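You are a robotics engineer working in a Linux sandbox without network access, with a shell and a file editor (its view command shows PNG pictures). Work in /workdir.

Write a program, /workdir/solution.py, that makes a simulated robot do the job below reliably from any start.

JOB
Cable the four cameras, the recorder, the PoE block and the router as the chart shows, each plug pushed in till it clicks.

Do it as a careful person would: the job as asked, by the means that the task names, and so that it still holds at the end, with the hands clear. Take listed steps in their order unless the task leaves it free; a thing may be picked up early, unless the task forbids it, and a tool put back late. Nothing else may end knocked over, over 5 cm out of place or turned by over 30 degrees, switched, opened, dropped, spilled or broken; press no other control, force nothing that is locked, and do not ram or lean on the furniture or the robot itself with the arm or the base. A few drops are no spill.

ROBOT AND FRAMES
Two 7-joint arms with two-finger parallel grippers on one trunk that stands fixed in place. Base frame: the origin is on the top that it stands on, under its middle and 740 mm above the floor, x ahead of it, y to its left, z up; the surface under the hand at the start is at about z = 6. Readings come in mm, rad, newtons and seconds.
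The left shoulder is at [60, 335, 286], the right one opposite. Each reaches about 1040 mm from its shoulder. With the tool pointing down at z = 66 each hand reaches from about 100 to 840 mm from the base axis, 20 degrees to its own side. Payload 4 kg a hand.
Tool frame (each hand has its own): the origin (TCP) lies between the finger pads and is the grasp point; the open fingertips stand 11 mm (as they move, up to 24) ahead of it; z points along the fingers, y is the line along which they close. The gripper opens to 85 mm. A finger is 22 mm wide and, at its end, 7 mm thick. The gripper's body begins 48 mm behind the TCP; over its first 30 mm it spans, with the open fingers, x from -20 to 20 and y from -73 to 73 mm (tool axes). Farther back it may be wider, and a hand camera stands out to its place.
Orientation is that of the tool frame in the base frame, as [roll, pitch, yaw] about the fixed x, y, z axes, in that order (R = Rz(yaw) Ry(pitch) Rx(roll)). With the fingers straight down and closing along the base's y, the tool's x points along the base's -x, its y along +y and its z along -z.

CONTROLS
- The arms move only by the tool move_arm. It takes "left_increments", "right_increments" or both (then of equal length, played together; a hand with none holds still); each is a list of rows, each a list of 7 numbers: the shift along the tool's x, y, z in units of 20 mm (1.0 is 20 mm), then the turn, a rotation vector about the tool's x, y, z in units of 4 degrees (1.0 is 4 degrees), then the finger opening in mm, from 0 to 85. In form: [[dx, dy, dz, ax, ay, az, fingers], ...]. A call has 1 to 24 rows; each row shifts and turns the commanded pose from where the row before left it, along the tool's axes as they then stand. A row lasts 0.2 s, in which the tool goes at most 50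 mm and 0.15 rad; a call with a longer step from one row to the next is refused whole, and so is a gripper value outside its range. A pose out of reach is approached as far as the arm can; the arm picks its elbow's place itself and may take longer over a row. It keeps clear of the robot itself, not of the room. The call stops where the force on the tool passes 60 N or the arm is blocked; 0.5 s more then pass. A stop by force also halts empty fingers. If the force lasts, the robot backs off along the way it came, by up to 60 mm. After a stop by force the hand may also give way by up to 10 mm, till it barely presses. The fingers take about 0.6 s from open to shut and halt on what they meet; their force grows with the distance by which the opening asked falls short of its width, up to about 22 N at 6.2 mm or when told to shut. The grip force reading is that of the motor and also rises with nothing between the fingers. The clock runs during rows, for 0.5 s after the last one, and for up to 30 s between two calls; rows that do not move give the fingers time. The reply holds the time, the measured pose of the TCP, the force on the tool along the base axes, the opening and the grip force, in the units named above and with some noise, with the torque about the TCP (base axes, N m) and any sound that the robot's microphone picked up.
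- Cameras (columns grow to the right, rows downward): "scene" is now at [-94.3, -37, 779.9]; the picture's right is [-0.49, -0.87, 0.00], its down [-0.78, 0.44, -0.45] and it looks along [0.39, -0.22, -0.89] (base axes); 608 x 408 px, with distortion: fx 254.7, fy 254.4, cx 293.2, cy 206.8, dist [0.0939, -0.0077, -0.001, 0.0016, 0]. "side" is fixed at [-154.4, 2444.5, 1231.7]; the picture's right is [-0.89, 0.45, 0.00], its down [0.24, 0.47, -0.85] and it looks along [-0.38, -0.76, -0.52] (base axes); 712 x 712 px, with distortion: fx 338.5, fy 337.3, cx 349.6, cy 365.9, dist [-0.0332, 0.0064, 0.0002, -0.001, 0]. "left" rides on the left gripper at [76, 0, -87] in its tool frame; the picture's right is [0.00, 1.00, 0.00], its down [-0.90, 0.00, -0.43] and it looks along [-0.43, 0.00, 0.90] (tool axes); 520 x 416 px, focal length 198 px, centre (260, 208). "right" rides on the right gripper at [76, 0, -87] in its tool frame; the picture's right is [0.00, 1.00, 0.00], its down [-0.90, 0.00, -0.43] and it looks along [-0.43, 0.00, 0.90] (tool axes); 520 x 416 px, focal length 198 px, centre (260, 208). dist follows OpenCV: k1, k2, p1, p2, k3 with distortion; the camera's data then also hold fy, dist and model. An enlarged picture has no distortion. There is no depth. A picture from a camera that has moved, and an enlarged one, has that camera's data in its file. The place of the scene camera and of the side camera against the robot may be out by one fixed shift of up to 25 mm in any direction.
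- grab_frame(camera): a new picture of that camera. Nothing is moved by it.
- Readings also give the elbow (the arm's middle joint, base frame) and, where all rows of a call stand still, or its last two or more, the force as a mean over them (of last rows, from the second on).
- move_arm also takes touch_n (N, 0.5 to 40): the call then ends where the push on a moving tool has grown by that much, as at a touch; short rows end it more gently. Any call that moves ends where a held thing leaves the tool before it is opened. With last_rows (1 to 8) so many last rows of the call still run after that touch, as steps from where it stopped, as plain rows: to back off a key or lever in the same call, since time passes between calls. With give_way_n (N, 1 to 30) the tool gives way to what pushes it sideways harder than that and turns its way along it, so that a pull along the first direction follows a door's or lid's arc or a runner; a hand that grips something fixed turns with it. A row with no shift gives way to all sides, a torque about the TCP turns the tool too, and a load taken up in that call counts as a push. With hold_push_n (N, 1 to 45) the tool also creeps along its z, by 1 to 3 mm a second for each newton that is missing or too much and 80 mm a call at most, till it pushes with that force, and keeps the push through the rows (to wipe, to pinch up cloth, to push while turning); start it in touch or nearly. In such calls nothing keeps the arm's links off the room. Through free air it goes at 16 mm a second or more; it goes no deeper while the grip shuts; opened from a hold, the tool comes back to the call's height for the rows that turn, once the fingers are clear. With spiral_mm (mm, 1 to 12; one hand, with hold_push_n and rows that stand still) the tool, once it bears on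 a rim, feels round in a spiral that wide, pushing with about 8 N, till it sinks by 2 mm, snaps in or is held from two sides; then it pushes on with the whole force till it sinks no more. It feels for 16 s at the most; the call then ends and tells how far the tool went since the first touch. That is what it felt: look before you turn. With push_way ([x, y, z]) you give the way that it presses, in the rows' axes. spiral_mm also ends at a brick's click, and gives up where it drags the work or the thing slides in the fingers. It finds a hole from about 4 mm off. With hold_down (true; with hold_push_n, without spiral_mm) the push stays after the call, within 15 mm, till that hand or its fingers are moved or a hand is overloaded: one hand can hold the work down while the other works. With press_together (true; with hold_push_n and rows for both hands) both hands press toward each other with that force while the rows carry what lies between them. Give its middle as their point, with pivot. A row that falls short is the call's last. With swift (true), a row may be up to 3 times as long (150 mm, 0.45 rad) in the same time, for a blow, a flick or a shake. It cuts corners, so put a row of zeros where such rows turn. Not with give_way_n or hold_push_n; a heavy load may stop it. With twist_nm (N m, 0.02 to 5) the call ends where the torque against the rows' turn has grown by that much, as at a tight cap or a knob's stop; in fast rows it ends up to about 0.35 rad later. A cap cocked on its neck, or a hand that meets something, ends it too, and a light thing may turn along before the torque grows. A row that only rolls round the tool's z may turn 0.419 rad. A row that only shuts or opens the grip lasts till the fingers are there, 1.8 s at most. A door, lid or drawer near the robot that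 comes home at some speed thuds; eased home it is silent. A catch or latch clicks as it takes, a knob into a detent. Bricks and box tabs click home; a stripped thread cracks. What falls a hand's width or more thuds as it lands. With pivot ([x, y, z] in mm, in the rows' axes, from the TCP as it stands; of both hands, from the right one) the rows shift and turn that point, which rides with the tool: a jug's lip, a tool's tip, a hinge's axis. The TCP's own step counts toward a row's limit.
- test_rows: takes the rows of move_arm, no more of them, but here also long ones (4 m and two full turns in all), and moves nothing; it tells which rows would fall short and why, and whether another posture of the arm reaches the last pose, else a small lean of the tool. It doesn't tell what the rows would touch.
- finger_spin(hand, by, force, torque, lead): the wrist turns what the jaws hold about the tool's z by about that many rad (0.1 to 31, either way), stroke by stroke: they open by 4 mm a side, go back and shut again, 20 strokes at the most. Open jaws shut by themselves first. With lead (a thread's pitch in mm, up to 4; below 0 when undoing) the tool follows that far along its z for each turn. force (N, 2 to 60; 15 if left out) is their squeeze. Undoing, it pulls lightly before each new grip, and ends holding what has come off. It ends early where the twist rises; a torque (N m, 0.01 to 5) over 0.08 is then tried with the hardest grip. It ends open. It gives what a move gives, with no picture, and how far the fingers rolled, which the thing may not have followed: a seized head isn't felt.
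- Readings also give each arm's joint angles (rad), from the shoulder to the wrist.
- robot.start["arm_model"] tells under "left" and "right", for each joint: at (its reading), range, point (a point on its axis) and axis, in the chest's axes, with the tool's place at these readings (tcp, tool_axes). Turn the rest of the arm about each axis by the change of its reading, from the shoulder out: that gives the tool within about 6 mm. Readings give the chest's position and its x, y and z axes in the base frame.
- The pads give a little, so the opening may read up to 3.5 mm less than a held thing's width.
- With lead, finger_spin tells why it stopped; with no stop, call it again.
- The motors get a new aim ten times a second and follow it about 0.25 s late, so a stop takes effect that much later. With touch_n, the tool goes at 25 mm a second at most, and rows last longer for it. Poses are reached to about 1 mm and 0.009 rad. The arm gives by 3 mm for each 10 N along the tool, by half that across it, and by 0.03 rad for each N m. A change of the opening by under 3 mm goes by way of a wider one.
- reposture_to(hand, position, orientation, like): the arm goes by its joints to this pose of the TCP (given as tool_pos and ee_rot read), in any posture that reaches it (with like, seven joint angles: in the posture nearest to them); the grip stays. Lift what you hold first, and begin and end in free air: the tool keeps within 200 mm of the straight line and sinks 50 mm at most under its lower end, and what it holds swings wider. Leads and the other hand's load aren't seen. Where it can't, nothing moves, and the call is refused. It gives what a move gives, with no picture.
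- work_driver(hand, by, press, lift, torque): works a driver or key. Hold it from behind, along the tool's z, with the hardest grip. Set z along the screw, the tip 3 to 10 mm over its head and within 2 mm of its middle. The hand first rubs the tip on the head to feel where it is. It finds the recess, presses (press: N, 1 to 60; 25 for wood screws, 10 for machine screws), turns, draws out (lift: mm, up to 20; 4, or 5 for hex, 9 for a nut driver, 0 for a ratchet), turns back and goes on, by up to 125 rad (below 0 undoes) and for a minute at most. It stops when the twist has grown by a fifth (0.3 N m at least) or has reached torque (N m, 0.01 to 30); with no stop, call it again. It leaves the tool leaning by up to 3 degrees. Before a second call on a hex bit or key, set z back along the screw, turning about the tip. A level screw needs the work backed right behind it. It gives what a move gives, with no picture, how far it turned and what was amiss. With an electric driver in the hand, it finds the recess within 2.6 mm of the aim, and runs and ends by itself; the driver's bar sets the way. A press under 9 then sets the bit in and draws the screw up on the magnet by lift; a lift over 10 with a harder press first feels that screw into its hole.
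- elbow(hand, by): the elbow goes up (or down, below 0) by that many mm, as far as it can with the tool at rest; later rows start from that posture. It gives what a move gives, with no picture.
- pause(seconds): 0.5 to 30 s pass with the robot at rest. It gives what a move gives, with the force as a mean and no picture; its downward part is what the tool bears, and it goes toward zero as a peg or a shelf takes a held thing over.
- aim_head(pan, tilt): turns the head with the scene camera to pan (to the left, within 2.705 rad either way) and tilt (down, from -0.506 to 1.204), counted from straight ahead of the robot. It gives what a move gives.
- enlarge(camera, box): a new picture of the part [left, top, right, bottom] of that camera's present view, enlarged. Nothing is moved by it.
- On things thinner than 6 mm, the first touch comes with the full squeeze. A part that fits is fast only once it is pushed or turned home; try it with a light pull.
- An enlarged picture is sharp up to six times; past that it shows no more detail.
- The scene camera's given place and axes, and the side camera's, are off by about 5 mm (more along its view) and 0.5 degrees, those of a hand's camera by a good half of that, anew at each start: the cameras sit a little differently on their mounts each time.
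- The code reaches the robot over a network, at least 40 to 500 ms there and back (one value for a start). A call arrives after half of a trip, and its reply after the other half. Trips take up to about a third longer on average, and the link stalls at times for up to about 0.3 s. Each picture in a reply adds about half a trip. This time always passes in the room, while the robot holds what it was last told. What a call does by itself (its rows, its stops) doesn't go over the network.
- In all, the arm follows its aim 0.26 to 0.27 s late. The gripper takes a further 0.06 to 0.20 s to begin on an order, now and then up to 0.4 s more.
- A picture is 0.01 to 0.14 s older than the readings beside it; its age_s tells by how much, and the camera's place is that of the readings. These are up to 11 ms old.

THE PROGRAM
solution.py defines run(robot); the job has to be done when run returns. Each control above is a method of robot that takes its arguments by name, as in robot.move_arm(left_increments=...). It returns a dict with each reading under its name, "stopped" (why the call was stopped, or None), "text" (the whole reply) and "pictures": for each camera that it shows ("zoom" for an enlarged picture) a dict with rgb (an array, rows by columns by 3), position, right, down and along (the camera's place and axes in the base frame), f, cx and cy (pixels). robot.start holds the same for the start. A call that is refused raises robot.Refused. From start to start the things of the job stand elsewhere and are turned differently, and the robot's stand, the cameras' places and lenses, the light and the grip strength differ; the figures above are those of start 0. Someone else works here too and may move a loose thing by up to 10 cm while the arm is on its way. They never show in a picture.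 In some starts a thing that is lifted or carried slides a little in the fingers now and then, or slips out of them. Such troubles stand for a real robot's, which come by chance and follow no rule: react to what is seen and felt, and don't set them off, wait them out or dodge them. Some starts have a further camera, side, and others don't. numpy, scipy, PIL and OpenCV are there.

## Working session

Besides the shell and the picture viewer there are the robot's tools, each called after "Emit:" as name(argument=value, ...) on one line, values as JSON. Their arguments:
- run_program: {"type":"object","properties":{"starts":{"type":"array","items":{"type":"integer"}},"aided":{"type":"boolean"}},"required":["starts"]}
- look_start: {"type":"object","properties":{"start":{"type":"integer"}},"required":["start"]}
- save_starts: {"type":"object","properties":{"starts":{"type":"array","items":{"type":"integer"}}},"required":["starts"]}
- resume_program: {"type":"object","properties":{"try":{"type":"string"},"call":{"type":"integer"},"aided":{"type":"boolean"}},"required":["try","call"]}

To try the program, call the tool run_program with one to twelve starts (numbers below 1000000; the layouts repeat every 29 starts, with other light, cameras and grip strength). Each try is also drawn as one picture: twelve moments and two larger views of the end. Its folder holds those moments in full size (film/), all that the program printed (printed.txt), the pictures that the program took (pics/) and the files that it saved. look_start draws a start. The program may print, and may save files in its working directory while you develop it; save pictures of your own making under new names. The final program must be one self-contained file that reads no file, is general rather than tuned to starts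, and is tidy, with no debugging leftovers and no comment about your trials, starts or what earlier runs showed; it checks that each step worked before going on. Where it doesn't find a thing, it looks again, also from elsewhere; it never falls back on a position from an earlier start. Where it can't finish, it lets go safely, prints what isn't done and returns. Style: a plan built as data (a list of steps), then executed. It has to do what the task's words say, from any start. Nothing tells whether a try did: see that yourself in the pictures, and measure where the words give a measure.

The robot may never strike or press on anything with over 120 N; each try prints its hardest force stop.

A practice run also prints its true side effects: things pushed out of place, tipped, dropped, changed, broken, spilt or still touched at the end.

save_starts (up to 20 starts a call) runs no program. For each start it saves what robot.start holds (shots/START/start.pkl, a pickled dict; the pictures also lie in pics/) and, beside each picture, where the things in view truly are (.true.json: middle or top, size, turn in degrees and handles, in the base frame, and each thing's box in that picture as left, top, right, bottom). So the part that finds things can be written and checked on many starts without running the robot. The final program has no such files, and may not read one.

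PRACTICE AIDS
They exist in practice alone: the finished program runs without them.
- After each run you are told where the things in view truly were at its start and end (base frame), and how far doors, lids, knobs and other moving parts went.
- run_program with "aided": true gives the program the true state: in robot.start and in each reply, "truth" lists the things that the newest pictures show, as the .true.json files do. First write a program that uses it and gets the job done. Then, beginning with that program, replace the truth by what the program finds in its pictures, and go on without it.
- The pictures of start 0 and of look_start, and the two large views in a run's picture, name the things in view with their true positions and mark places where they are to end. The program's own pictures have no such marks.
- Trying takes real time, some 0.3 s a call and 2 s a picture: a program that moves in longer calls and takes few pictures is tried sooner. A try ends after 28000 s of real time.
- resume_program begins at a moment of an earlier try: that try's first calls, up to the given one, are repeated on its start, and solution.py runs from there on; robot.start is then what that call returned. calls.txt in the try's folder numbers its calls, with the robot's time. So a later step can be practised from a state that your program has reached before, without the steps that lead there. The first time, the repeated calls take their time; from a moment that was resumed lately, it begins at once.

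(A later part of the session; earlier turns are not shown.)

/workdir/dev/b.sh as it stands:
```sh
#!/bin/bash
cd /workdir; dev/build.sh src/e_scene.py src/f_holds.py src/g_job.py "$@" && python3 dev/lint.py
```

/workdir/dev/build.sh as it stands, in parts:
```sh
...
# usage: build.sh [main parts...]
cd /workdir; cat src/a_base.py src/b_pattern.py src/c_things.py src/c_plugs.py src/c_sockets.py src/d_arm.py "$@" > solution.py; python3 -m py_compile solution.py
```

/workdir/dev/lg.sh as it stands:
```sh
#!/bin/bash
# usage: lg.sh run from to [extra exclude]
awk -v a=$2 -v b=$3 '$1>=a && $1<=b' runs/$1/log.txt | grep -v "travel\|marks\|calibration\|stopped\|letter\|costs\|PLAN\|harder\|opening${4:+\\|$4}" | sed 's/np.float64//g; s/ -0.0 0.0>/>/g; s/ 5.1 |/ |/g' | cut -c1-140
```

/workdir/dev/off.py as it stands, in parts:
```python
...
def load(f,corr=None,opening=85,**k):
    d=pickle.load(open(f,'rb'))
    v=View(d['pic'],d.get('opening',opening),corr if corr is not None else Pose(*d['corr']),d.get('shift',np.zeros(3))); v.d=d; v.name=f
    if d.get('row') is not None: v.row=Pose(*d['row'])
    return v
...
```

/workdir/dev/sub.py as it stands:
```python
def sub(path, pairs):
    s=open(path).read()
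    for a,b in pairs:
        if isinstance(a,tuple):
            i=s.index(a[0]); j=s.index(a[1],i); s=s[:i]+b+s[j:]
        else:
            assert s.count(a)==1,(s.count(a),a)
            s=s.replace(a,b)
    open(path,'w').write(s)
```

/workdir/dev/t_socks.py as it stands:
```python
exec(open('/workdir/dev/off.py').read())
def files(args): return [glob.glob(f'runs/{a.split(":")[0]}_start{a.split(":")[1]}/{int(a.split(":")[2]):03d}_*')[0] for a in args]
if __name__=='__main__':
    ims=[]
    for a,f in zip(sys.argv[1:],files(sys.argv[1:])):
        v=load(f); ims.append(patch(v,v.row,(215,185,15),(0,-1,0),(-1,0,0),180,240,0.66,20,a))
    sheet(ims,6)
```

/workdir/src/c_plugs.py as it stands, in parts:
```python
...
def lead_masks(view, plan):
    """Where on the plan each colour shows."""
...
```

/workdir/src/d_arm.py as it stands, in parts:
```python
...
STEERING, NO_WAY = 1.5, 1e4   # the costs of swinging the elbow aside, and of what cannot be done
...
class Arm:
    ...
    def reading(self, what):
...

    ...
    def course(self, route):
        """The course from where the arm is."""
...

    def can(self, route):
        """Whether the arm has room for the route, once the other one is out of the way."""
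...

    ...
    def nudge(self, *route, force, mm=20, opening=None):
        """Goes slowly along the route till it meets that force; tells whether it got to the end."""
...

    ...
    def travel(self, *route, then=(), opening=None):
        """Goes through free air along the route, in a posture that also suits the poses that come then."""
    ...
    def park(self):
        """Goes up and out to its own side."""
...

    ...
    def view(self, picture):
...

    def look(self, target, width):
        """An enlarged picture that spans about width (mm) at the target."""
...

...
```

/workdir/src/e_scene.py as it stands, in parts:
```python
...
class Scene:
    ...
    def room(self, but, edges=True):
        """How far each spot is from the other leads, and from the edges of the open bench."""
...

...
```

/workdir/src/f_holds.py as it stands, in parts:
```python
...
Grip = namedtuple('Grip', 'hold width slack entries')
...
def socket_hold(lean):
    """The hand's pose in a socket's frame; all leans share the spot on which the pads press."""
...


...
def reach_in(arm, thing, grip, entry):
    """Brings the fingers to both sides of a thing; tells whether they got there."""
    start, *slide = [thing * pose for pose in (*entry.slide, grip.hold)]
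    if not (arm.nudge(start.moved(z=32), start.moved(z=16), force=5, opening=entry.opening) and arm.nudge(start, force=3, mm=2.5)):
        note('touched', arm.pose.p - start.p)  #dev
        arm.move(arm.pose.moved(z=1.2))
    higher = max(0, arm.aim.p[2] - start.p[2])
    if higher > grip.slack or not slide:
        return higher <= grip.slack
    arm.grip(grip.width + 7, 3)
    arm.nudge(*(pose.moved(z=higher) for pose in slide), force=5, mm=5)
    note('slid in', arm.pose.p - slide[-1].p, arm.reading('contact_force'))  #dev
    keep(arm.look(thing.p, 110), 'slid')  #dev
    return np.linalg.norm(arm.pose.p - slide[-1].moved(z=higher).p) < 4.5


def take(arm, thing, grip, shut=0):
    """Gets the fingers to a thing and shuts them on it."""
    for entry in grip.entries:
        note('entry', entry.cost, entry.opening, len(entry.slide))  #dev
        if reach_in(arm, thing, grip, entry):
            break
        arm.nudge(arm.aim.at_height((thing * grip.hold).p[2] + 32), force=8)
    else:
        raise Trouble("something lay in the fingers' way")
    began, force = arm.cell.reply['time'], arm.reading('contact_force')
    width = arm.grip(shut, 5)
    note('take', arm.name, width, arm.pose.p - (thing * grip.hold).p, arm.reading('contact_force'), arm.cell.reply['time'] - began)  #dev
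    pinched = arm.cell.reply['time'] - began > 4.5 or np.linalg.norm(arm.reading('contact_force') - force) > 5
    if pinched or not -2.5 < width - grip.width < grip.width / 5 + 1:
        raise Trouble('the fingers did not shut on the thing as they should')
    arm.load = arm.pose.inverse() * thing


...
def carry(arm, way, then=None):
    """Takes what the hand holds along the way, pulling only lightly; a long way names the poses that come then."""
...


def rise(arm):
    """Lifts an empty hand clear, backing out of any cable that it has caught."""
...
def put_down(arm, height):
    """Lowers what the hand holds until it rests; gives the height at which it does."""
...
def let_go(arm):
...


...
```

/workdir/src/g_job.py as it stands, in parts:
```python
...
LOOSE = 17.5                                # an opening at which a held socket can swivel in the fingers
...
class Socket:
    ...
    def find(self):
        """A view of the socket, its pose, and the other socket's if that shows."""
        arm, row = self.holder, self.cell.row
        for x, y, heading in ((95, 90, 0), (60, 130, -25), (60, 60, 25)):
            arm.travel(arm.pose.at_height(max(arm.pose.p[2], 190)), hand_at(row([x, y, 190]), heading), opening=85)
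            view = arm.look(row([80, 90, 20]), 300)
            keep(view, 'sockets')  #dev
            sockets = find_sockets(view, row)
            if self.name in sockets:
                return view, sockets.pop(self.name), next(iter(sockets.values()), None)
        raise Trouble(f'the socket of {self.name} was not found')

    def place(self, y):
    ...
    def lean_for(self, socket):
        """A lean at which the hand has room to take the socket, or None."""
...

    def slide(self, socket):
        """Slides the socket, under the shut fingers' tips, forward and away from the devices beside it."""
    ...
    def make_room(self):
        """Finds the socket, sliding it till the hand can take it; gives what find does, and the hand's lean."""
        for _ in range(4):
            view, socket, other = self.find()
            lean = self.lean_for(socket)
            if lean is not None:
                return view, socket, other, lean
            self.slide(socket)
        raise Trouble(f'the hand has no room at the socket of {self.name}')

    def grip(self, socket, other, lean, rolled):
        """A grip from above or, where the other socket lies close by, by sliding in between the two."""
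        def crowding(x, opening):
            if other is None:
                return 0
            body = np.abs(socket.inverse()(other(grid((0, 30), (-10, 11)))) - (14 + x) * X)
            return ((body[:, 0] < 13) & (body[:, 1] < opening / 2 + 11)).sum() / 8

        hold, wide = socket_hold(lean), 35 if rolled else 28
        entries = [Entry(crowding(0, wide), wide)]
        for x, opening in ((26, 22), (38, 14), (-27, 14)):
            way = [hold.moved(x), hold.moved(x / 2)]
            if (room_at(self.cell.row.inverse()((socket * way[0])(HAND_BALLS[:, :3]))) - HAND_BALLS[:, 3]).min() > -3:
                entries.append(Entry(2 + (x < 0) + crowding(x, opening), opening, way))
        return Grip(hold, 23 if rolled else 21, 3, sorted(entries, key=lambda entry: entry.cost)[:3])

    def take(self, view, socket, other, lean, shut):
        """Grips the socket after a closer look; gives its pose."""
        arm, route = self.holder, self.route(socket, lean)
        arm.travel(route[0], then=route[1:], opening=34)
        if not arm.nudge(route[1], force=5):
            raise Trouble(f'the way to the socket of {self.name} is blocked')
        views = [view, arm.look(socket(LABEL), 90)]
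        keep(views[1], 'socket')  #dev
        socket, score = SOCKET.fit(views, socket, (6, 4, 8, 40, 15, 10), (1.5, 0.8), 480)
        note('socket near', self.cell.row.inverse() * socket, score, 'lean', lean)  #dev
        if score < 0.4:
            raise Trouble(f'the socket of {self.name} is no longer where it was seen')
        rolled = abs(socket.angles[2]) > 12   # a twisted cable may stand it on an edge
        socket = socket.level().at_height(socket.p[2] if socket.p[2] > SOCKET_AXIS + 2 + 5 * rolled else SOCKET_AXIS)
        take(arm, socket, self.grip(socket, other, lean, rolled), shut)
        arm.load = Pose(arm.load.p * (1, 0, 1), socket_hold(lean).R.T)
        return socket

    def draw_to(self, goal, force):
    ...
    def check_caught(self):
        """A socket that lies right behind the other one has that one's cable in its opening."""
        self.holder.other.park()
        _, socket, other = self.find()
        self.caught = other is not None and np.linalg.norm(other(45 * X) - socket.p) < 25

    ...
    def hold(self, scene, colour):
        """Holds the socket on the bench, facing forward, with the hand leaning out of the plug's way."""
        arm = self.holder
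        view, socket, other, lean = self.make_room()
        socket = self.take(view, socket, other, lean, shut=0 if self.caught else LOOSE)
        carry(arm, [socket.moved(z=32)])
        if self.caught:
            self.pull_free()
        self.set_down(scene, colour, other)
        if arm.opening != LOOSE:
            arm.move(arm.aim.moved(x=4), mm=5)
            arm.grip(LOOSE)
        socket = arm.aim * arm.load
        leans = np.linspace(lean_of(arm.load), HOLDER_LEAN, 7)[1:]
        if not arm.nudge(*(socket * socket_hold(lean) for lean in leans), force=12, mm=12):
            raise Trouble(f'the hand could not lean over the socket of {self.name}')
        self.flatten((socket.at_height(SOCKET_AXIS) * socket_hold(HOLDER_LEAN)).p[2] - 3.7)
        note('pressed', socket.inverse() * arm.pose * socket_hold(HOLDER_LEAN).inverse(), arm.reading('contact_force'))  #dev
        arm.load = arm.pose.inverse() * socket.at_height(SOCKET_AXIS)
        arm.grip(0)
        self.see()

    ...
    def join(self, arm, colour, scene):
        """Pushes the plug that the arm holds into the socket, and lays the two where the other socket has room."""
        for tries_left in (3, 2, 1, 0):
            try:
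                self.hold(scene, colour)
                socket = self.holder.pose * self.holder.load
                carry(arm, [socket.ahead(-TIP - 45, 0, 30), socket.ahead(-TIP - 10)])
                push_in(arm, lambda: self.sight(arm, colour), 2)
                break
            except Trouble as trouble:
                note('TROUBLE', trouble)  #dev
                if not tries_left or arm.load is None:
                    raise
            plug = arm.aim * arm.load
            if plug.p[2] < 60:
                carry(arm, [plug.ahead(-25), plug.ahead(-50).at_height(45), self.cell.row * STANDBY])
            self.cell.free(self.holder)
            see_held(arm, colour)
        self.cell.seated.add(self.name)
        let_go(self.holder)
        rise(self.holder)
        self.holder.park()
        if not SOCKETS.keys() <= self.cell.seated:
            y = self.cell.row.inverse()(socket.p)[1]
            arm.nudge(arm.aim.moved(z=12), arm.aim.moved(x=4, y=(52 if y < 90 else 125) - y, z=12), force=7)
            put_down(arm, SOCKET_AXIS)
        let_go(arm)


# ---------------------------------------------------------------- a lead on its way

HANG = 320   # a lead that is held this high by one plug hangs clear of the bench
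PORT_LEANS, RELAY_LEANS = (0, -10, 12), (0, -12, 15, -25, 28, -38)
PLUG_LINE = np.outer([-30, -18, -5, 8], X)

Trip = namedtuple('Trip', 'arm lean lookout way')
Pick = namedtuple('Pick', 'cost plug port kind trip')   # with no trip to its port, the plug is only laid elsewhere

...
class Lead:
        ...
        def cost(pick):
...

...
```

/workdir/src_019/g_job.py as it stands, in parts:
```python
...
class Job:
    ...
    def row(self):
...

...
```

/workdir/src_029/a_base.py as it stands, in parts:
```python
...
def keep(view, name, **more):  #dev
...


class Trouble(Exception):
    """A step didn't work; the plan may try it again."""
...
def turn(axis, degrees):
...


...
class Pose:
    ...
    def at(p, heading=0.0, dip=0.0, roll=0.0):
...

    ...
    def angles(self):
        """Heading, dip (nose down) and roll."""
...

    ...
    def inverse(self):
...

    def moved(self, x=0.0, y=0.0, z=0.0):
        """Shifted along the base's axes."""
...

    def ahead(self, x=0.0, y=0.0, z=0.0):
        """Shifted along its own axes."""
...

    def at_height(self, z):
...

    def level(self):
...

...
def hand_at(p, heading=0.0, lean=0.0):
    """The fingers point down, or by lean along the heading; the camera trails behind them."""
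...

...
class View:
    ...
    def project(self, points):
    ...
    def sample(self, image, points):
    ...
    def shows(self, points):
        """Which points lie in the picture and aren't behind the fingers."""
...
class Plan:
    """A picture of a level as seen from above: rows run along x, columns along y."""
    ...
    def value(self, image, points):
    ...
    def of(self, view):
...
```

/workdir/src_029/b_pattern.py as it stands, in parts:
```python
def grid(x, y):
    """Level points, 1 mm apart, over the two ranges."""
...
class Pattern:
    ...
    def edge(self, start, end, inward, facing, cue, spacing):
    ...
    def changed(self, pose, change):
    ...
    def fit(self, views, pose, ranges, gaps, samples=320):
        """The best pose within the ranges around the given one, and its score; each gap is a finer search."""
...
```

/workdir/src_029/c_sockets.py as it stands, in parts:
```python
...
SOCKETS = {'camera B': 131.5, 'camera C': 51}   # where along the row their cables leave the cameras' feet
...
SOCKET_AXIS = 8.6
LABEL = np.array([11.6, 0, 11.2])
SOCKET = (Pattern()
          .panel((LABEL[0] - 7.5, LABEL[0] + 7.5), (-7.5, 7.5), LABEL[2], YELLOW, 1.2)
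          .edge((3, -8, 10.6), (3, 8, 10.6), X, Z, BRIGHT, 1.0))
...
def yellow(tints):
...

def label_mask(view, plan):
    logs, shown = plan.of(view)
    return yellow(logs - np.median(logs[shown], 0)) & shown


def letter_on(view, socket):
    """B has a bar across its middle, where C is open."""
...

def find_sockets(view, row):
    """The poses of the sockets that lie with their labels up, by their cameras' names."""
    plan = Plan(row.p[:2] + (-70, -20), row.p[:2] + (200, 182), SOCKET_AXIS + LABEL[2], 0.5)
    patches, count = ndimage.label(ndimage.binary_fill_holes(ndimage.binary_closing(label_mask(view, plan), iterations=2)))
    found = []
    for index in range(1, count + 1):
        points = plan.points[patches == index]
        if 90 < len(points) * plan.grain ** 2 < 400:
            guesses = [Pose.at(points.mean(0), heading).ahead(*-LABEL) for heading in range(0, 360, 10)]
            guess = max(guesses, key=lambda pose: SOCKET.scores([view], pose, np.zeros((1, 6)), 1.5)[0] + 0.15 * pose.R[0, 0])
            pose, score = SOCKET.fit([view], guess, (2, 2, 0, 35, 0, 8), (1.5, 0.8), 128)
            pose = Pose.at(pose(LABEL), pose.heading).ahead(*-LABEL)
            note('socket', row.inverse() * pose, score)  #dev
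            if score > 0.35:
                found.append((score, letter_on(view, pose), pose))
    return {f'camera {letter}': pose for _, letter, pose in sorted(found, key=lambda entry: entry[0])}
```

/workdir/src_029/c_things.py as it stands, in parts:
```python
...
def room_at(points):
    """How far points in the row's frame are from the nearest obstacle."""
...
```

View /workdir/v/a.png

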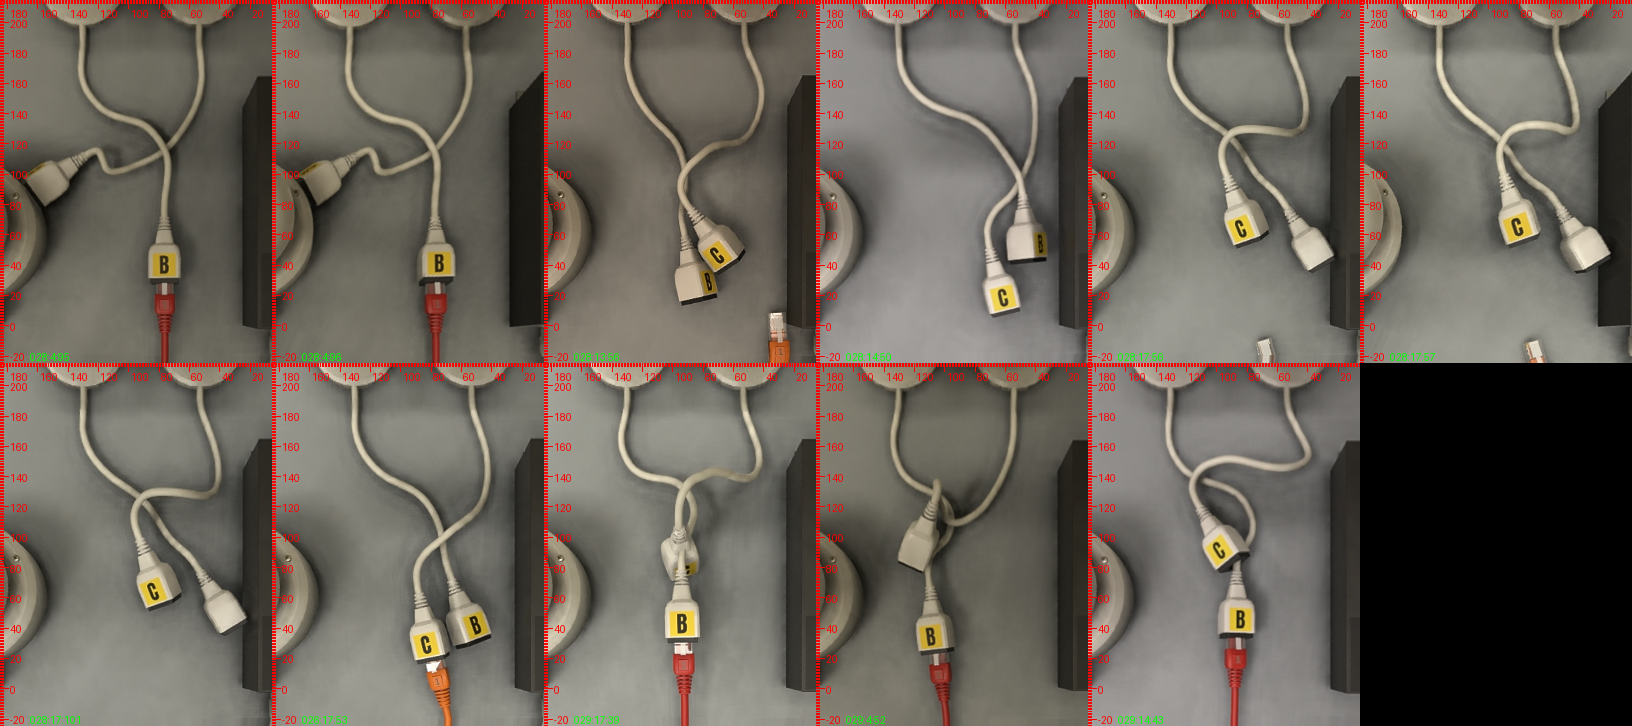

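```bash
cd /workdir; time timeout 560 python3 dev/t_smoke.py 028 2 4 13 17 2>&1 | cut -c1-900
```

```text
2 [('orange', 4.0), ('white', 4.5), ('red', 9.4), ('purple', 0.0), ('black', 0.0), ('pink', 0.0)] B10[(0.0,28),(2.0,22)] C10[(0.0,28),(2.0,22)] whi:boot0T[0.0/28 2.1/11 2.5/11]2s whi:boot9T[5.9/28]2s ora:boot4T[0.0/28 2.1/11 2.4/11]2s ora:cable11[3.6/19 13.4/11]2s ora:cable11[5.3/19]2s red:boot4T[1.1/28 13.6/11 13.8/11]2s red:cable11[13.1/28]2s B10[(0.0,28),(2.0,22)] C10[(0.0,28),(2.0,22)] B10[(0.0,28),(2.0,22)] C10[(0.0,28),(2.0,22)] 36
4 [('orange', 0.0), ('white', 2.0), ('red', 9.4), ('purple', 0.0), ('black', 0.0), ('pink', 0.0)] C20[(0.0,28),(24.6,14)] B10[(0.0,28),(3.0,14)] whi:boot0T[0.0/28 2.1/11 2.4/11]3s whi:boot0T[0.0/28 2.1/11 2.4/11]2s ora:boot4T[0.0/28 2.1/11 2.4/11]2s ora:cable11[25.3/28]2s ora:boot6[0.0/28 8.8/11]2s red:boot4T[0.0/28 2.1/11 2.4/11]3s red:boot6[0.0/28 2.1/11 2.4/11]2s B10[(0.0,28),(2.0,22)] B10[(0.0,28),(2.0,22)] B10[(0.0,28),(2.0,22)] 38
13 [('orange', 0.0), ('white', 0.0), ('red', 9.4), ('purple', 1.6), ('black', 0.0), ('pink', 1.7)] C10[(0.0,28),(22.6,14)] B10[(0.0,28),(3.0,14)] ora:boot3T[0.0/28 2.1/11 2.4/11]3s ora:boot6[0.0/28 2.1/11 2.4/11]2s ora:boot6[0.0/28 2.1/11 2.4/11]2s whi:boot3T[2.5/11 2.7/11 11.9/28]4s whi:boot0T[0.0/28 2.1/11 2.4/11]3s whi:boot0T[0.0/28 2.1/11 2.4/11]2s red:boot4T[0.0/28 2.1/11 2.4/11]2s B10[(3.0,14),(15.8,14)] C10[(2.0,22),(2.0,14)] B10[(0.4,28),(3.0,14)] C10[(2.0,22),(2.0,14)] B10[(3.0,14),(3.5,28)] C10[(2.0,22),(2.0,14)] 40
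17 [('orange', 0.0), ('white', 0.0), ('red', 9.4), ('purple', 0.0), ('black', 0.0), ('pink', 0.0)] C20[(0.0,28),(29.1,14)] B10[(0.0,28),(3.0,14)] ora:boot0T[0.0/28 2.1/11 2.4/11]2s ora:boot6[0.0/28 2.1/11 2.4/11]2s ora:boot6[0.0/28 2.1/11 2.4/11]2s whi:boot1T[0.0/28 2.1/11 10.6/11]2s whi:boot1T[0.4/28 2.1/11 2.4/11]3s red:boot4T[3.8/28]3s red:cable11[8.3/28]3s C10[(0.0,28),(2.0,22)] C10[(0.0,28),(2.0,22)] C10[(0.0,28),(2.0,22)] 35
real	1m17.278s
user	2m2.028s
sys	0m12.248s
```

```bash
cd /workdir; for r in 026_start17 026_start4 026_start14 026_start23 028_start13 028_start14 028_start19; do echo "== $r"; grep -E "socket near|take left (2|1[89])|PULLED|UNTANG|SEATED (red|orange)|SLIDE" runs/$r/log.txt | cut -c1-110 | head -14; done
```

```text
== 026_start17
 120.6 socket near <146.7 88.0 8.6 | 10.4 -0.5 0.0> 0.8 lean 20
 127.3 take left 20.7 [-0.83, -0.43, 0.26] [0.1, 0.3, 0.2]
 137.5 PULLED True True
 225.3 SEATED orange recorder PoE 3
 261.9 socket near <74.8 125.4 10.3 | -10.5 -14.7 -15.4> 0.73 lean 0
 268.1 take left 21.3 [-0.1, 0.63, 0.0] [-0.2, 0.4, -0.3]
 326.1 SEATED orange camera C
 548.5 SEATED red recorder PoE 2
 588.9 SLIDE [30.99, 47.56, 8.24] [-14.98, 45.01, 0.0] [0.17, 0.31, 0.8]
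1634.4 SLIDE [26.66, 96.27, 8.24] [0.02, 45.0, 0.0] [2.02, 0.74, 1.3]
== 026_start4
  98.9 socket near <142.0 89.6 13.8 | 5.9 5.1 -3.8> 0.74 lean 20
 104.8 take left 20.8 [0.7, 0.0, 0.54] [0.3, 0.3, 1.0]
 125.1 socket near <68.6 90.5 18.9 | 33.5 14.7 -15.3> 0.5 lean 10
 130.7 take left 22.7 [0.84, 0.58, 0.83] [0.8, -0.4, 0.9]
 139.7 PULLED True True
 323.4 SEATED orange recorder PoE 3
 355.2 SLIDE [17.55, 97.92, 7.79] [0.05, 45.0, 0.0] [-0.09, 0.26, -0.2]
 369.0 SLIDE [18.08, 133.62, 7.79] [0.01, 11.38, 0.0] [-0.42, 0.46, -0.3]
 380.6 SLIDE [19.28, 140.25, 7.79] [0.01, 4.75, 0.0] [-0.17, 0.26, -0.5]
 391.8 SLIDE [20.32, 142.62, 7.79] [0.0, 2.38, 0.0] [0.62, 0.74, -0.2]
 402.8 socket near <38.2 113.4 14.2 | -20.2 3.9 -15.0> 0.76 lean 10
 408.6 take left 22.3 [0.29, -0.3, 0.24] [0.2, 1.0, 1.1]
 460.5 socket near <38.3 115.6 7.4 | -99.2 -14.5 1.6> 0.7 lean 0
 482.1 SLIDE [17.35, 137.32, 7.79] [0.01, 7.68, 0.0] [-0.14, 0.19, 0.2]
== 026_start14
 102.0 socket near <139.6 88.6 10.7 | 12.2 2.5 0.9> 0.79 lean 20
 109.8 take left 21.4 [-0.86, -0.35, -0.66] [-1.0, 0.2, 0.7]
 120.9 PULLED True True
 420.9 SEATED orange recorder PoE 3
 462.2 SLIDE [26.53, 125.1, 8.59] [0.02, 19.9, 0.0] [-0.08, -0.05, -0.6]
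 477.1 socket near <36.6 79.8 9.8 | 12.6 -11.2 -14.8> 0.79 lean 10
 485.0 take left 22.1 [-0.6, 0.47, 1.98] [0.0, -0.6, 1.0]
 546.5 SEATED orange camera C
1530.9 SEATED red recorder PoE 2
1573.4 SLIDE [26.07, 139.36, 8.59] [-15.05, -44.98, 0.0] [0.21, -0.64, -0.5]
== 026_start23
  95.6 socket near <148.4 89.9 8.8 | 7.9 0.0 -0.9> 0.8 lean 20
 102.6 take left 21.5 [0.46, 0.4, 0.46] [0.8, 0.4, 1.1]
 116.4 PULLED True True
 197.7 SEATED orange recorder PoE 3
 281.6 socket near <35.1 115.7 11.2 | -14.0 2.1 -15.0> 0.71 lean 10
 288.2 take left 23.2 [0.19, 0.49, 1.74] [0.1, 0.1, 2.9]
 330.2 socket near <20.8 111.2 11.6 | 3.4 1.2 -15.0> 0.56 lean 10
 337.1 take left 23.0 [-0.28, -0.56, 1.61] [-0.7, -1.1, 1.5]
 380.9 socket near <22.5 112.1 11.2 | 3.4 0.9 -15.0> 0.63 lean 10
 387.4 take left 22.2 [1.15, -0.91, 1.81] [0.7, -0.3, 2.8]
 449.9 SEATED orange camera C
 539.4 SEATED red recorder PoE 2
 586.5 socket near <99.4 97.1 7.8 | -7.1 -2.5 -0.5> 0.81 lean 10
 593.1 take left 21.1 [-0.9, 0.33, 0.98] [-0.4, -0.6, -0.2]
== 028_start13
 121.7 socket near <148.6 88.3 6.9 | -0.2 -0.5 -0.4> 0.81 lean 20
 129.0 take left 21.6 [0.22, -0.3, 0.06] [0.3, 1.7, 0.4]
 139.6 PULLED True True
 225.6 SEATED orange recorder PoE 3
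 551.0 SEATED red recorder PoE 2
 596.3 socket near <15.7 83.6 13.1 | 9.1 3.7 40.1> 0.55 lean 10
 607.7 take left 21.3 [0.28, 0.29, 0.28] [0.3, 0.0, 0.7]
 658.2 socket near <10.8 108.2 13.5 | -11.8 11.2 40.3> 0.56 lean 10
 665.4 take left 29.4 [-0.64, 0.19, 0.48] [0.6, -0.1, 2.3]
 681.6 socket near <11.6 107.0 13.9 | -9.0 9.8 40.4> 0.51 lean 10
 689.0 take left 28.6 [0.03, 0.95, 0.28] [0.8, -0.3, -0.1]
 705.1 socket near <12.5 108.3 14.1 | -11.4 9.5 40.5> 0.52 lean 10
 712.4 take left 28.9 [0.36, 0.04, 0.18] [-0.3, 0.2, 0.5]
 800.2 socket near <13.0 108.1 13.9 | -12.0 10.3 40.5> 0.52 lean 10
== 028_start14
 137.7 socket near <140.7 88.2 10.0 | 12.3 1.8 0.1> 0.79 lean 20
 146.0 take left 21.2 [0.11, 0.03, -0.04] [-0.8, -0.2, 0.4]
 157.3 PULLED True True
 513.6 SEATED orange recorder PoE 3
 553.6 socket near <33.2 63.1 10.2 | 18.3 -14.5 -16.3> 0.79 lean 10
 572.5 take left 22.2 [0.64, 0.48, -0.12] [3.7, 1.1, -0.9]
 604.7 socket near <8.0 60.2 9.5 | 14.1 -2.9 2.1> 0.8 lean 10
 612.7 take left 21.0 [0.1, 0.56, 0.18] [0.0, 0.5, 0.1]
 624.6 PULLED True True
 643.3 socket near <18.2 64.8 8.0 | 13.5 -14.8 2.0> 0.81 lean 10
 651.1 take left 21.4 [-0.7, 0.73, 0.18] [-1.0, -0.4, -0.3]
 723.4 SEATED orange camera C
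== 028_start19
 139.0 socket near <147.8 90.3 7.3 | 0.9 1.2 -0.2> 0.77 lean 20
 145.8 take left 21.3 [-0.54, 0.31, 1.16] [0.2, 1.0, 1.1]
 156.2 PULLED True True
 311.0 SEATED orange recorder PoE 3
 367.1 socket near <29.3 63.3 7.3 | 18.7 -14.7 -10.9> 0.77 lean 10
 373.8 take left 21.3 [0.25, 0.05, 0.38] [-0.2, -0.1, 0.3]
 440.1 SEATED orange camera C
 688.9 SEATED red recorder PoE 2
1288.1 socket near <101.0 84.7 8.4 | -9.1 1.9 -1.3> 0.79 lean 10
1295.0 take left 21.0 [-0.22, 2.06, -0.32] [1.0, 0.3, -0.9]
1807.6 SEATED red camera B
```

```bash
cd /workdir; for r in runs/02[4689]_start*; do o=$(grep -E "socket near" $r/log.txt | sed 's/.*near <//; s/>.*//' | awk '$1<80{printf "(%d,%d h%d d%d r%d) ",$1,$2,$5,$6,$7}' | cut -c1-200); [ -n "$o" ] && echo "${r#runs/} $o"; done; dev/lg.sh 028_start13 594 660 | cut -c1-150 | head -50
```

```text
024_start13 (60,43 h27 d4 r1) (60,43 h27 d3 r1) 
024_start2 (29,63 h-1 d0 r1) 
024_start21 (17,65 h-6 d1 r0) 
024_start27 (-3,63 h0 d1 r1) 
024_start7 (26,55 h5 d1 r1) 
026_start0 (14,130 h-7 d0 r-1) 
026_start1 (25,69 h-7 d1 r1) (25,75 h4 d0 r2) (24,75 h4 d0 r1) (24,74 h3 d0 r0) (24,73 h4 d0 r0) 
026_start10 (7,124 h4 d1 r0) 
026_start11 (22,113 h7 d0 r1) 
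026_start14 (36,79 h12 d-11 r-14) 
026_start17 (74,125 h-10 d-14 r-15) 
026_start23 (35,115 h-14 d2 r-15) (20,111 h3 d1 r-15) (22,112 h3 d0 r-15) 
026_start3 (37,63 h-6 d1 r0) (65,105 h-20 d0 r4) 
026_start4 (68,90 h33 d14 r-15) (38,113 h-20 d3 r-15) (38,115 h-99 d-14 r1) (39,117 h-100 d-13 r1) (40,117 h-102 d-13 r6) (41,118 h-102 d-12 r4) (28,115 h-15 d0 r-14) (28,115 h-16 d-2 r-14) (28,115 h-16 d-3 r-13
026_start5 (11,118 h1 d1 r0) 
026_start6 (3,127 h4 d1 r-3) 
028_start10 (7,123 h4 d1 r-2) 
028_start13 (15,83 h9 d3 r40) (10,108 h-11 d11 r40) (11,107 h-9 d9 r40) (12,108 h-11 d9 r40) (13,108 h-12 d10 r40) (13,107 h-11 d9 r40) (17,96 h-4 d6 r40) (17,96 h-8 d9 r40) (39,59 h39 d-2 r-40) (46,90 h19 d-11 r
028_start14 (33,63 h18 d-14 r-16) (8,60 h14 d-2 r2) (18,64 h13 d-14 r2) 
028_start17 (56,74 h22 d-12 r-34) 
028_start19 (29,63 h18 d-14 r-10) 
028_start2 (23,102 h-6 d0 r-2) 
028_start21 (32,106 h-11 d-2 r0) (29,104 h-10 d0 r1) (30,104 h-11 d0 r0) (17,60 h-3 d0 r1) 
028_start27 (-3,62 h0 d0 r2) 
028_start5 (35,65 h-9 d0 r1) (10,118 h2 d0 r0) 
028_start7 (26,55 h5 d1 r1) 
029_start14 (79,89 h27 d2 r-35) (49,120 h-6 d-15 r-16) 
029_start17 (32,84 h10 d1 r2) 
029_start23 (35,58 h10 d1 r1) 
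 596.3 #57 socket
 596.3 socket near <15.7 83.6 13.1 | 9.1 3.7 40.1> 0.55 lean 10
 596.3 entry 3.0 14 2
 605.4 slid in [0.08, 0.19, -0.12] [-0.3, 0.0, 0.0]
 605.4 #58 slid
 607.7 take left 21.3 [0.28, 0.29, 0.28] [0.3, 0.0, 0.7]
 615.5 landed <10.8 111.6 8.6 | -0.1 -0.3 0.2> [-0.6, 0.6, 0.0]
 623.8    press 30.6 [-1.2, -0.4, 2.6]
 625.6    press 30.2 [-1.8, -0.1, 4.0]
 627.4    press 30.0 [-1.7, 0.2, 6.4]
 629.1    press 29.5 [-2.9, 0.0, 8.2]
 630.9    press 28.8 [-2.0, 0.9, 11.8]
 632.7 pressed <-0.0 -0.6 -3.2 | 0.2 0.3 -0.1> [-0.6, 0.1, 7.5]
 634.5 #59 holder
 634.5 socket held <-3.5 1.6 -0.0 | 1.0 -0.0 -0.0> 0.21 0.24 front 4.7
 634.5 TROUBLE the socket of camera B does not sit well in the fingers
 647.4 #60 sockets
 647.4 socket <11.0 101.7 8.2 | -13.1> 0.63
 647.4 socket <41.4 89.7 8.4 | 26.5> 0.8
 652.6    steered left [-0.38, 0.37, -0.96, 2.07, 0.48, 0.8, 2.43] [-0.01, -0.0, -0.01, 0.0, -0.0, -0.0, 0.0]
 658.2 #61 socket
 658.2 socket near <10.8 108.2 13.5 | -11.8 11.2 40.3> 0.56 lean 10
 658.2 entry 0.0 35 0
```

```bash
cd /workdir; cp -r src src_030pre; python3 - <<'E'
exec(open('dev/sub.py').read())
sub('src/c_sockets.py',[
("""LABEL = np.array([11.6, 0, 11.2])
""","""LABEL, BODY = np.array([11.6, 0, 11.2]), np.array([11.6, 0, 1.4])   # their middles
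"""),
("""def label_mask(view, plan):
    logs, shown = plan.of(view)
    return yellow(logs - np.median(logs[shown], 0)) & shown
""","""def label_mask(view, points):
    return yellow(view.sample(view.logs(), points) - np.median(view.logs(), (0, 1))) & view.shows(points)


def fit_socket(views, pose, ranges, samples):
    \"\"\"A socket's pose and score; a twisted cable may stand it on an edge.\"\"\"
    fits = [SOCKET.fit(views, SOCKET.changed(pose, np.array([0, 0, 0, roll, 0, 0])), ranges, (1.5, 0.8), samples)
            for roll in (0, -45, 45)]
    return max(fits, key=lambda fit: fit[1] - abs(fit[0].angles[2]) / 900)
"""),
("""def find_sockets(view, row):
    \"\"\"The poses of the sockets that lie with their labels up, by their cameras' names.\"\"\"
    plan = Plan(row.p[:2] + (-70, -20), row.p[:2] + (200, 182), SOCKET_AXIS + LABEL[2], 0.5)
    patches, count = ndimage.label(ndimage.binary_fill_holes(ndimage.binary_closing(label_mask(view, plan), iterations=2)))
""","""def socket_plan(row, z):
    return Plan(row.p[:2] + (-70, -20), row.p[:2] + (200, 182), z, 0.5)


def find_sockets(view, row):
    \"\"\"The poses of the sockets whose labels show, by their cameras' names.\"\"\"
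    plan = socket_plan(row, SOCKET_AXIS + LABEL[2])
    patches, count = ndimage.label(ndimage.binary_fill_holes(ndimage.binary_closing(label_mask(view, plan.points), iterations=2)))
"""),
("""            pose, score = SOCKET.fit([view], guess, (2, 2, 0, 35, 0, 8), (1.5, 0.8), 128)
            pose = Pose.at(pose(LABEL), pose.heading).ahead(*-LABEL)
            note('socket', row.inverse() * pose, score)  #dev
            if score > 0.35:
                found.append((score, letter_on(view, pose), pose))
    return {f'camera {letter}': pose for _, letter, pose in sorted(found, key=lambda entry: entry[0])}
""","""            pose, score = fit_socket([view], guess, (2, 2, 0, 22, 0, 12), 128)
            note('socket', row.inverse() * pose, score)  #dev
            if score > 0.35:
                found.append((score, letter_on(view, pose), Pose.at(pose(LABEL), pose.heading).ahead(*-LABEL)))
    return {f'camera {letter}': pose for _, letter, pose in sorted(found, key=lambda entry: entry[0])}


def find_fallen_socket(views, row, other):
    \"\"\"The pose of a socket that has rolled onto its side, from its white body and the views' glimpses of its label; or None.\"\"\"
    plan = socket_plan(row, 15)
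    white = lead_masks(views[0], plan)['white'] | label_mask(views[0], plan.points)
    spots = row.inverse()(plan.points)
    white = ndimage.binary_closing(white, iterations=3) & (room_at(spots) > 1) & (spots[..., 0] < 165)
    width = ndimage.distance_transform_edt(white) * plan.grain * (np.linalg.norm(plan.points - other(BODY), axis=-1) > 19)
    if width.max() < 7:
        return None
    middle = plan.points[width > width.max() - 0.7].mean(0)
    body = max((Pose.at(middle, heading) for heading in range(-130, 131, 3)),
               key=lambda pose: plan.value(white, pose(grid((13, 32), (-3, 4)))).mean())
    right, left = (sum(label_mask(view, body(grid((-7, 8), y))[None]).sum() for view in views) for y in ((-16, -3), (4, 17)))
    outwards = 87 - row.inverse()(middle)[1]
    note('fallen', row.inverse() * body, width.max(), right, left)  #dev
    return body.ahead(-BODY[0]).at_height(SOCKET_AXIS) * Pose.at((0, 0, 0), roll=90 * np.sign(right - left or outwards))
"""),
])
E
cat > dev/t_roll.py <<'E'
exec(open('/workdir/dev/t_socks.py').read().split("if __name__")[0])
import time
def note(*a): NOTES.append(a)
NOTES=[]
for a,f in zip(sys.argv[1:],files(sys.argv[1:])):
    v=load(f); t=time.time(); NOTES.clear(); ss=find_sockets(v,v.row); R=v.row.inverse()
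    print(a,[(str(n[1]),round(n[2],2)) for n in NOTES if n[0]=='socket'],list(ss),round(time.time()-t,1))
    d,n=os.path.dirname(f),int(os.path.basename(f)[:3])
    if len(ss)==1:
        vs=[v]+[load(g) for k in(1,2) for g in glob.glob(f'{d}/{n+k:03d}_sockets.pkl')]
        s=find_fallen_socket(vs,v.row,next(iter(ss.values()))); print('    fallen',s and R*s,NOTES[-1][2:] if s else '')
    for g in glob.glob(f'{d}/{n+1:03d}_socket.pkl'):
        w=load(g)
        for nm,s in ss.items():
            if w.shows(s(LABEL)) and np.abs(w.project(s(LABEL))-w.rgb.shape[1::-1]/np.array(2)).max()<60:
                p,sc=fit_socket([v,w],s,(6,4,8,25,15,12),320); print('    near',nm,R*p,round(sc,2),(R*p)(BODY))
E
python3 dev/t_roll.py 028:4:95 028:13:56 028:13:60 028:14:50 028:17:56 028:17:101 026:17:53 029:17:39 029:4:52 029:14:43; grep -n "sockets$" runs/028_start13/log.txt runs/026_start23/log.txt runs/026_start17/log.txt runs/028_start17/log.txt | awk '{print $3}' | tr '\n' ' '
```

```text
028:4:95 [('<28.5 78.9 8.0 | 1.3 -0.1 11.4>', np.float64(0.79))] ['camera B'] 0.4
    fallen <89.5 163.1 7.8 | -54.9 -0.0 -90.0> (np.float64(11.335784048754634), np.int64(0), np.int64(37))
028:13:56 [('<17.5 85.2 12.1 | 6.4 -8.2 58.1>', np.float64(0.74)), ('<33.9 67.7 9.8 | 37.1 1.9 24.0>', np.float64(0.81))] ['camera B', 'camera C'] 0.6
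    near camera B <16.0 83.6 12.8 | 12.5 -1.8 56.5> 0.77 [27.58 84.94 13.98]
028:13:60 [('<8.2 93.2 14.1 | -12.6 8.3 -50.4>', np.float64(0.74)), ('<39.1 96.5 9.6 | 25.6 -5.0 38.0>', np.float64(0.81))] ['camera B', 'camera C'] 0.6
    near camera B <10.8 108.8 14.4 | -4.2 4.5 55.2> 0.76 [ 22.35 106.83  14.27]
028:14:50 [('<7.0 61.7 8.9 | 13.4 -0.3 11.0>', np.float64(0.77)), ('<43.5 47.0 11.0 | -1.9 -8.9 50.7>', np.float64(0.71))] ['camera B', 'camera C'] 0.6
    near camera C <8.1 60.3 9.3 | 14.3 -3.9 2.4> 0.8 [19.26 63.05 11.49]
028:17:56 [('<51.3 83.8 9.3 | 22.9 -0.6 22.0>', np.float64(0.79))] ['camera C'] 0.4
    fallen <42.7 31.5 8.6 | 32.0 -0.0 90.0> (np.float64(10.594810050208546), np.int64(0), np.int64(0))
028:17:101 [('<51.4 83.5 9.3 | 23.1 -0.6 22.0>', np.float64(0.79))] ['camera C'] 0.4
    fallen <42.9 31.3 8.6 | 32.0 -0.0 90.0> (np.float64(10.63014581273465), np.int64(0), np.int64(0))
    near camera C <56.5 75.0 12.4 | 22.3 -11.9 -34.2> 0.81 [66.49 79.94 15.89]
026:17:53 [('<17.0 84.8 8.8 | 12.3 -0.4 19.9>', np.float64(0.8)), ('<29.6 51.4 9.0 | 20.1 -0.0 22.0>', np.float64(0.82))] ['camera C', 'camera B'] 0.6
029:17:39 [('<31.0 93.7 8.0 | 1.6 0.0 -0.2>', np.float64(0.78))] ['camera B'] 0.4
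    fallen <80.8 100.2 8.0 | -7.0 -0.0 90.0> (np.float64(8.845903006477066), np.int64(8), np.int64(0))
029:4:52 [('<23.5 104.1 6.7 | 6.2 -0.7 -21.4>', np.float64(0.78))] ['camera B'] 0.4
    fallen <83.5 122.8 6.0 | -19.0 -0.0 90.0> (np.float64(10.594810050208546), np.int64(17), np.int64(0))
029:14:43 [('<33.9 88.9 9.3 | -0.5 0.1 22.0>', np.float64(0.8)), ('<83.8 86.8 11.0 | 31.4 1.2 -37.1>', np.float64(0.76))] ['camera C', 'camera B'] 0.6
    near camera C <82.0 87.1 14.9 | 30.4 3.7 -34.2> 0.79 [91.68 93.67 15.34]
#14 #56 #60 #62 #64 #70 #72 #75 #78 sockets sockets #14 #32 #33 #35 #37 #38 #53 #14 #28 #53 #54 #55 #56 #57 #62 #63 #64 #65 #72 #73 #74 #75 #80 #81 #82 #83 sockets sockets sockets sockets sockets sockets sockets sockets sockets sockets #14 #56 #57 #58 #59 #60 #61 #62 #63 #64 #65 #66 #67 sockets 
```

```bash
cd /workdir; python3 - <<'E'
exec(open('dev/sub.py').read())
sub('src/c_sockets.py',[("if width.max() < 7:","if width.max() < 7.8:")])
sub('src/f_holds.py',[
("""    if not (arm.nudge(start.moved(z=32), start.moved(z=16), force=5, opening=entry.opening) and arm.nudge(start, force=3, mm=2.5)):
""","""    up = np.cross(thing.level().R[:, 0], thing.R[:, 1])
    if not (arm.nudge(start.moved(*32 * up), start.moved(*16 * up), force=5, opening=entry.opening) and arm.nudge(start, force=3, mm=2.5)):
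"""),
("def take(arm, thing, grip, shut=0):","def take(arm, thing, grip, shut=0, spare=0):"),
('''"""Gets the fingers to a thing and shuts them on it."""''','''"""Gets the fingers to a thing and shuts them on it; it may prove wider by what is spare."""'''),
("grip.width / 5 + 1:","grip.width / 5 + 1 + spare:"),
])
sub('src/g_job.py',[
("""        arm, row = self.holder, self.cell.row
        for x, y, heading in ((95, 90, 0), (60, 130, -25), (60, 60, 25)):
            arm.travel(arm.pose.at_height(max(arm.pose.p[2], 190)), hand_at(row([x, y, 190]), heading), opening=85)
            view = arm.look(row([80, 90, 20]), 300)
            keep(view, 'sockets')  #dev
            sockets = find_sockets(view, row)
            if self.name in sockets:
                return view, sockets.pop(self.name), next(iter(sockets.values()), None)
        raise Trouble(f'the socket of {self.name} was not found')
""","""        arm, row, views, other = self.holder, self.cell.row, [], None
        for x, y, heading in ((95, 90, 0), (80, 150, -25), (80, 30, 25)):
            arm.travel(arm.pose.at_height(max(arm.pose.p[2], 190)), hand_at(row([x, y, 190]), heading), opening=85)
            views.append(arm.look(row([80, 90, 20]), 300))
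            keep(views[-1], 'sockets')  #dev
            sockets = find_sockets(views[-1], row)
            other = next((pose for name, pose in sockets.items() if name != self.name), other)
            if self.name in sockets:
                return views[-1], sockets[self.name], other
        fallen = other and find_fallen_socket(views, row, other)
        if fallen is None:
            raise Trouble(f'the socket of {self.name} was not found')
        return views[0], fallen, other
"""),
("""            lean = self.lean_for(socket)
            if lean is not None:
                return view, socket, other, lean
            self.slide(socket)
""","""            lean = self.lean_for(socket.level())
            if lean is not None:
                return view, socket, other, lean
            self.slide(socket.level())
"""),
("""        return Grip(hold, 23 if rolled else 21, 3, sorted(entries, key=lambda entry: entry.cost)[:3])

    def take(self, view, socket, other, lean, shut):
        \"\"\"Grips the socket after a closer look; gives its pose.\"\"\"
        arm, route = self.holder, self.route(socket, lean)
        arm.travel(route[0], then=route[1:], opening=34)
        if not arm.nudge(route[1], force=5):
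            raise Trouble(f'the way to the socket of {self.name} is blocked')
        views = [view, arm.look(socket(LABEL), 90)]
        keep(views[1], 'socket')  #dev
        socket, score = SOCKET.fit(views, socket, (6, 4, 8, 40, 15, 10), (1.5, 0.8), 480)
        note('socket near', self.cell.row.inverse() * socket, score, 'lean', lean)  #dev
        if score < 0.4:
            raise Trouble(f'the socket of {self.name} is no longer where it was seen')
        rolled = abs(socket.angles[2]) > 12   # a twisted cable may stand it on an edge
        socket = socket.level().at_height(socket.p[2] if socket.p[2] > SOCKET_AXIS + 2 + 5 * rolled else SOCKET_AXIS)
        take(arm, socket, self.grip(socket, other, lean, rolled), shut)
        arm.load = Pose(arm.load.p * (1, 0, 1), socket_hold(lean).R.T)
        return socket
""","""        return Grip(hold, 21, 3, sorted(entries, key=lambda entry: entry.cost)[:3])

    def approach(self, view, socket, lean):
        \"\"\"Brings the hand over the socket; gives its pose after a closer look.\"\"\"
        arm, route = self.holder, self.route(socket.level(), lean)
        arm.travel(route[0], then=route[1:], opening=34)
        if not arm.nudge(route[1], force=5):
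            raise Trouble(f'the way to the socket of {self.name} is blocked')
        if abs(socket.angles[2]) > 80:
            return socket
        views = [view, arm.look(socket(LABEL), 90)]
        keep(views[1], 'socket')  #dev
        socket, score = fit_socket(views, socket, (6, 4, 8, 25, 15, 12), 320)
        note('socket near', self.cell.row.inverse() * socket, score, 'lean', lean)  #dev
        if score < 0.4:
            raise Trouble(f'the socket of {self.name} is no longer where it was seen')
        return socket

    def as_gripped(self, socket, lean):
        \"\"\"The socket's pose once the fingers have squared it up; the hand rolls with it as far as there is room.\"\"\"
        roll, middle = socket.angles[2], socket(BODY)
        resting = 10 * np.abs(turn(X, roll * (abs(roll) > 12))[2]).sum()
        middle[2] = middle[2] if middle[2] > resting + 2 else resting
        tilts = np.arange(min(abs(roll) - 6, 40), 5, -4) if 12 < abs(roll) < 80 else []
        *rolled, level = (Pose.at(middle, socket.heading, 0, tilt * np.sign(roll)).ahead(*-BODY) for tilt in (*tilts, 0))
        hold = socket_hold(lean)
        return next((pose for pose in rolled if self.holder.course([pose * hold.moved(z=32), pose * hold]).cost(self.holder.joints) < NO_WAY
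                     and self.holder.can([pose * hold])), level)

    def take(self):
        \"\"\"Takes the socket just off the bench with its label up; gives the other socket's pose if that shows.\"\"\"
        view, socket, other, lean = self.make_room()
        arm, socket = self.holder, self.approach(view, socket, lean)
        roll, socket = socket.angles[2], self.as_gripped(socket, lean)
        rolled = abs(roll) > 12
        note('gripped as', roll, self.cell.row.inverse() * socket)  #dev
        take(arm, socket, self.grip(socket, other, lean, rolled), shut=0 if rolled or self.caught else LOOSE, spare=4.5 * rolled)
        arm.load = Pose(arm.load.p * (1, 0, 1), socket_hold(lean).R.T)
        carry(arm, [socket.moved(z=32)])
        if rolled:
            label = arm.pose * arm.load * Pose(LABEL)
            view = arm.look(label.p, 90)
            keep(view, 'rolled', load=(arm.load.p, arm.load.R))  #dev
            note('label', label_mask(view, label(grid((-6, 7), (-6, 7)))[None]).mean(), arm.reading('opening'))  #dev
            if arm.reading('opening') > 23.5 or label_mask(view, label(grid((-6, 7), (-6, 7)))[None]).mean() < 0.25:
                self.roll_back(np.sign(roll), other)
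                raise Trouble(f'the socket of {self.name} lay on its side')
        return other

    def roll_back(self, side, other):
        \"\"\"Rolls the held socket back from that side as far as the hand can, ready to be put down.\"\"\"
        arm = self.holder
        places = [self.place(y).moved(x=15, z=24) for y in (85, 70, 100, 58)]
        places.sort(key=lambda place: other is not None and abs(other.p[1] - place.p[1]) < 32)
        for place, roll in sorted(itertools.product(places[:2], range(75, 20, -10)), key=lambda choice: -choice[1]):
            goal = place * Pose.at((0, 0, 0), roll=-side * roll)
            way = [place.moved(z=15), goal.moved(z=15), goal]
            if arm.course([pose * arm.load.inverse() for pose in way]).cost(arm.joints) < NO_WAY and arm.can([goal * arm.load.inverse()]):
                note('ROLL BACK', self.cell.row.inverse() * goal)  #dev
                return carry(arm, way, then=[])
"""),
("""        arm = self.holder
        view, socket, other, lean = self.make_room()
        socket = self.take(view, socket, other, lean, shut=0 if self.caught else LOOSE)
        carry(arm, [socket.moved(z=32)])
        if self.caught:
""","""        arm, other = self.holder, self.take()
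        if self.caught:
"""),
("""        for tries_left in (3, 2, 1, 0):
            try:
                self.hold(scene, colour)""","""        for tries_left in (4, 3, 2, 1, 0):
            try:
                self.hold(scene, colour)"""),
("""        rise(self.holder)
        self.holder.park()
        if not SOCKETS.keys() <= self.cell.seated:
            y = self.cell.row.inverse()(socket.p)[1]
            arm.nudge(arm.aim.moved(z=12), arm.aim.moved(x=4, y=(52 if y < 90 else 125) - y, z=12), force=7)
            put_down(arm, SOCKET_AXIS)
        let_go(arm)
""","""        rise(self.holder)
        for name in SOCKETS.keys() - self.cell.seated:
            self.make_way(arm, socket, self.cell.sockets[name])
        self.holder.park()
        let_go(arm)

    def make_way(self, arm, socket, other):
        \"\"\"Takes the socket aside by its plug, so that the other one has room in the middle.\"\"\"
        y, aside = self.cell.row.inverse()(socket.p)[1], 52
        with suppress(Trouble):
            other_x, other_y, _ = self.cell.row.inverse()(other.find()[1](BODY))
            if other_y < y if other_x < 90 else y > 90:
                aside = 125
        self.holder.park()
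        arm.nudge(arm.aim.moved(z=12), arm.aim.moved(x=4, y=aside - y, z=12), force=7)
        put_down(arm, SOCKET_AXIS)
"""),
("""        self.caught = other is not None and np.linalg.norm(other(45 * X) - socket.p) < 25""",
 """        self.caught = other is not None and np.linalg.norm(other(45 * X) - socket.p) < 25"""),
])
E
grep -n "def carry" -A6 src/f_holds.py; dev/b.sh
```

```text
135:def carry(arm, way, then=None):
136-    """Takes what the hand holds along the way, pulling only lightly; a long way names the poses that come then."""
137-    route, later = ([pose * arm.load.inverse() for pose in poses] for poses in (way, then or ()))
138-    if not (arm.nudge(*route, force=9) if then is None else arm.steer(route, later, mm=21, touch_n=9)):
139-        raise Trouble('a cable was caught on its way')
140-
141-
undefined set()
unused defs set()
unknown self/arm attrs set()
unused globals set()
```

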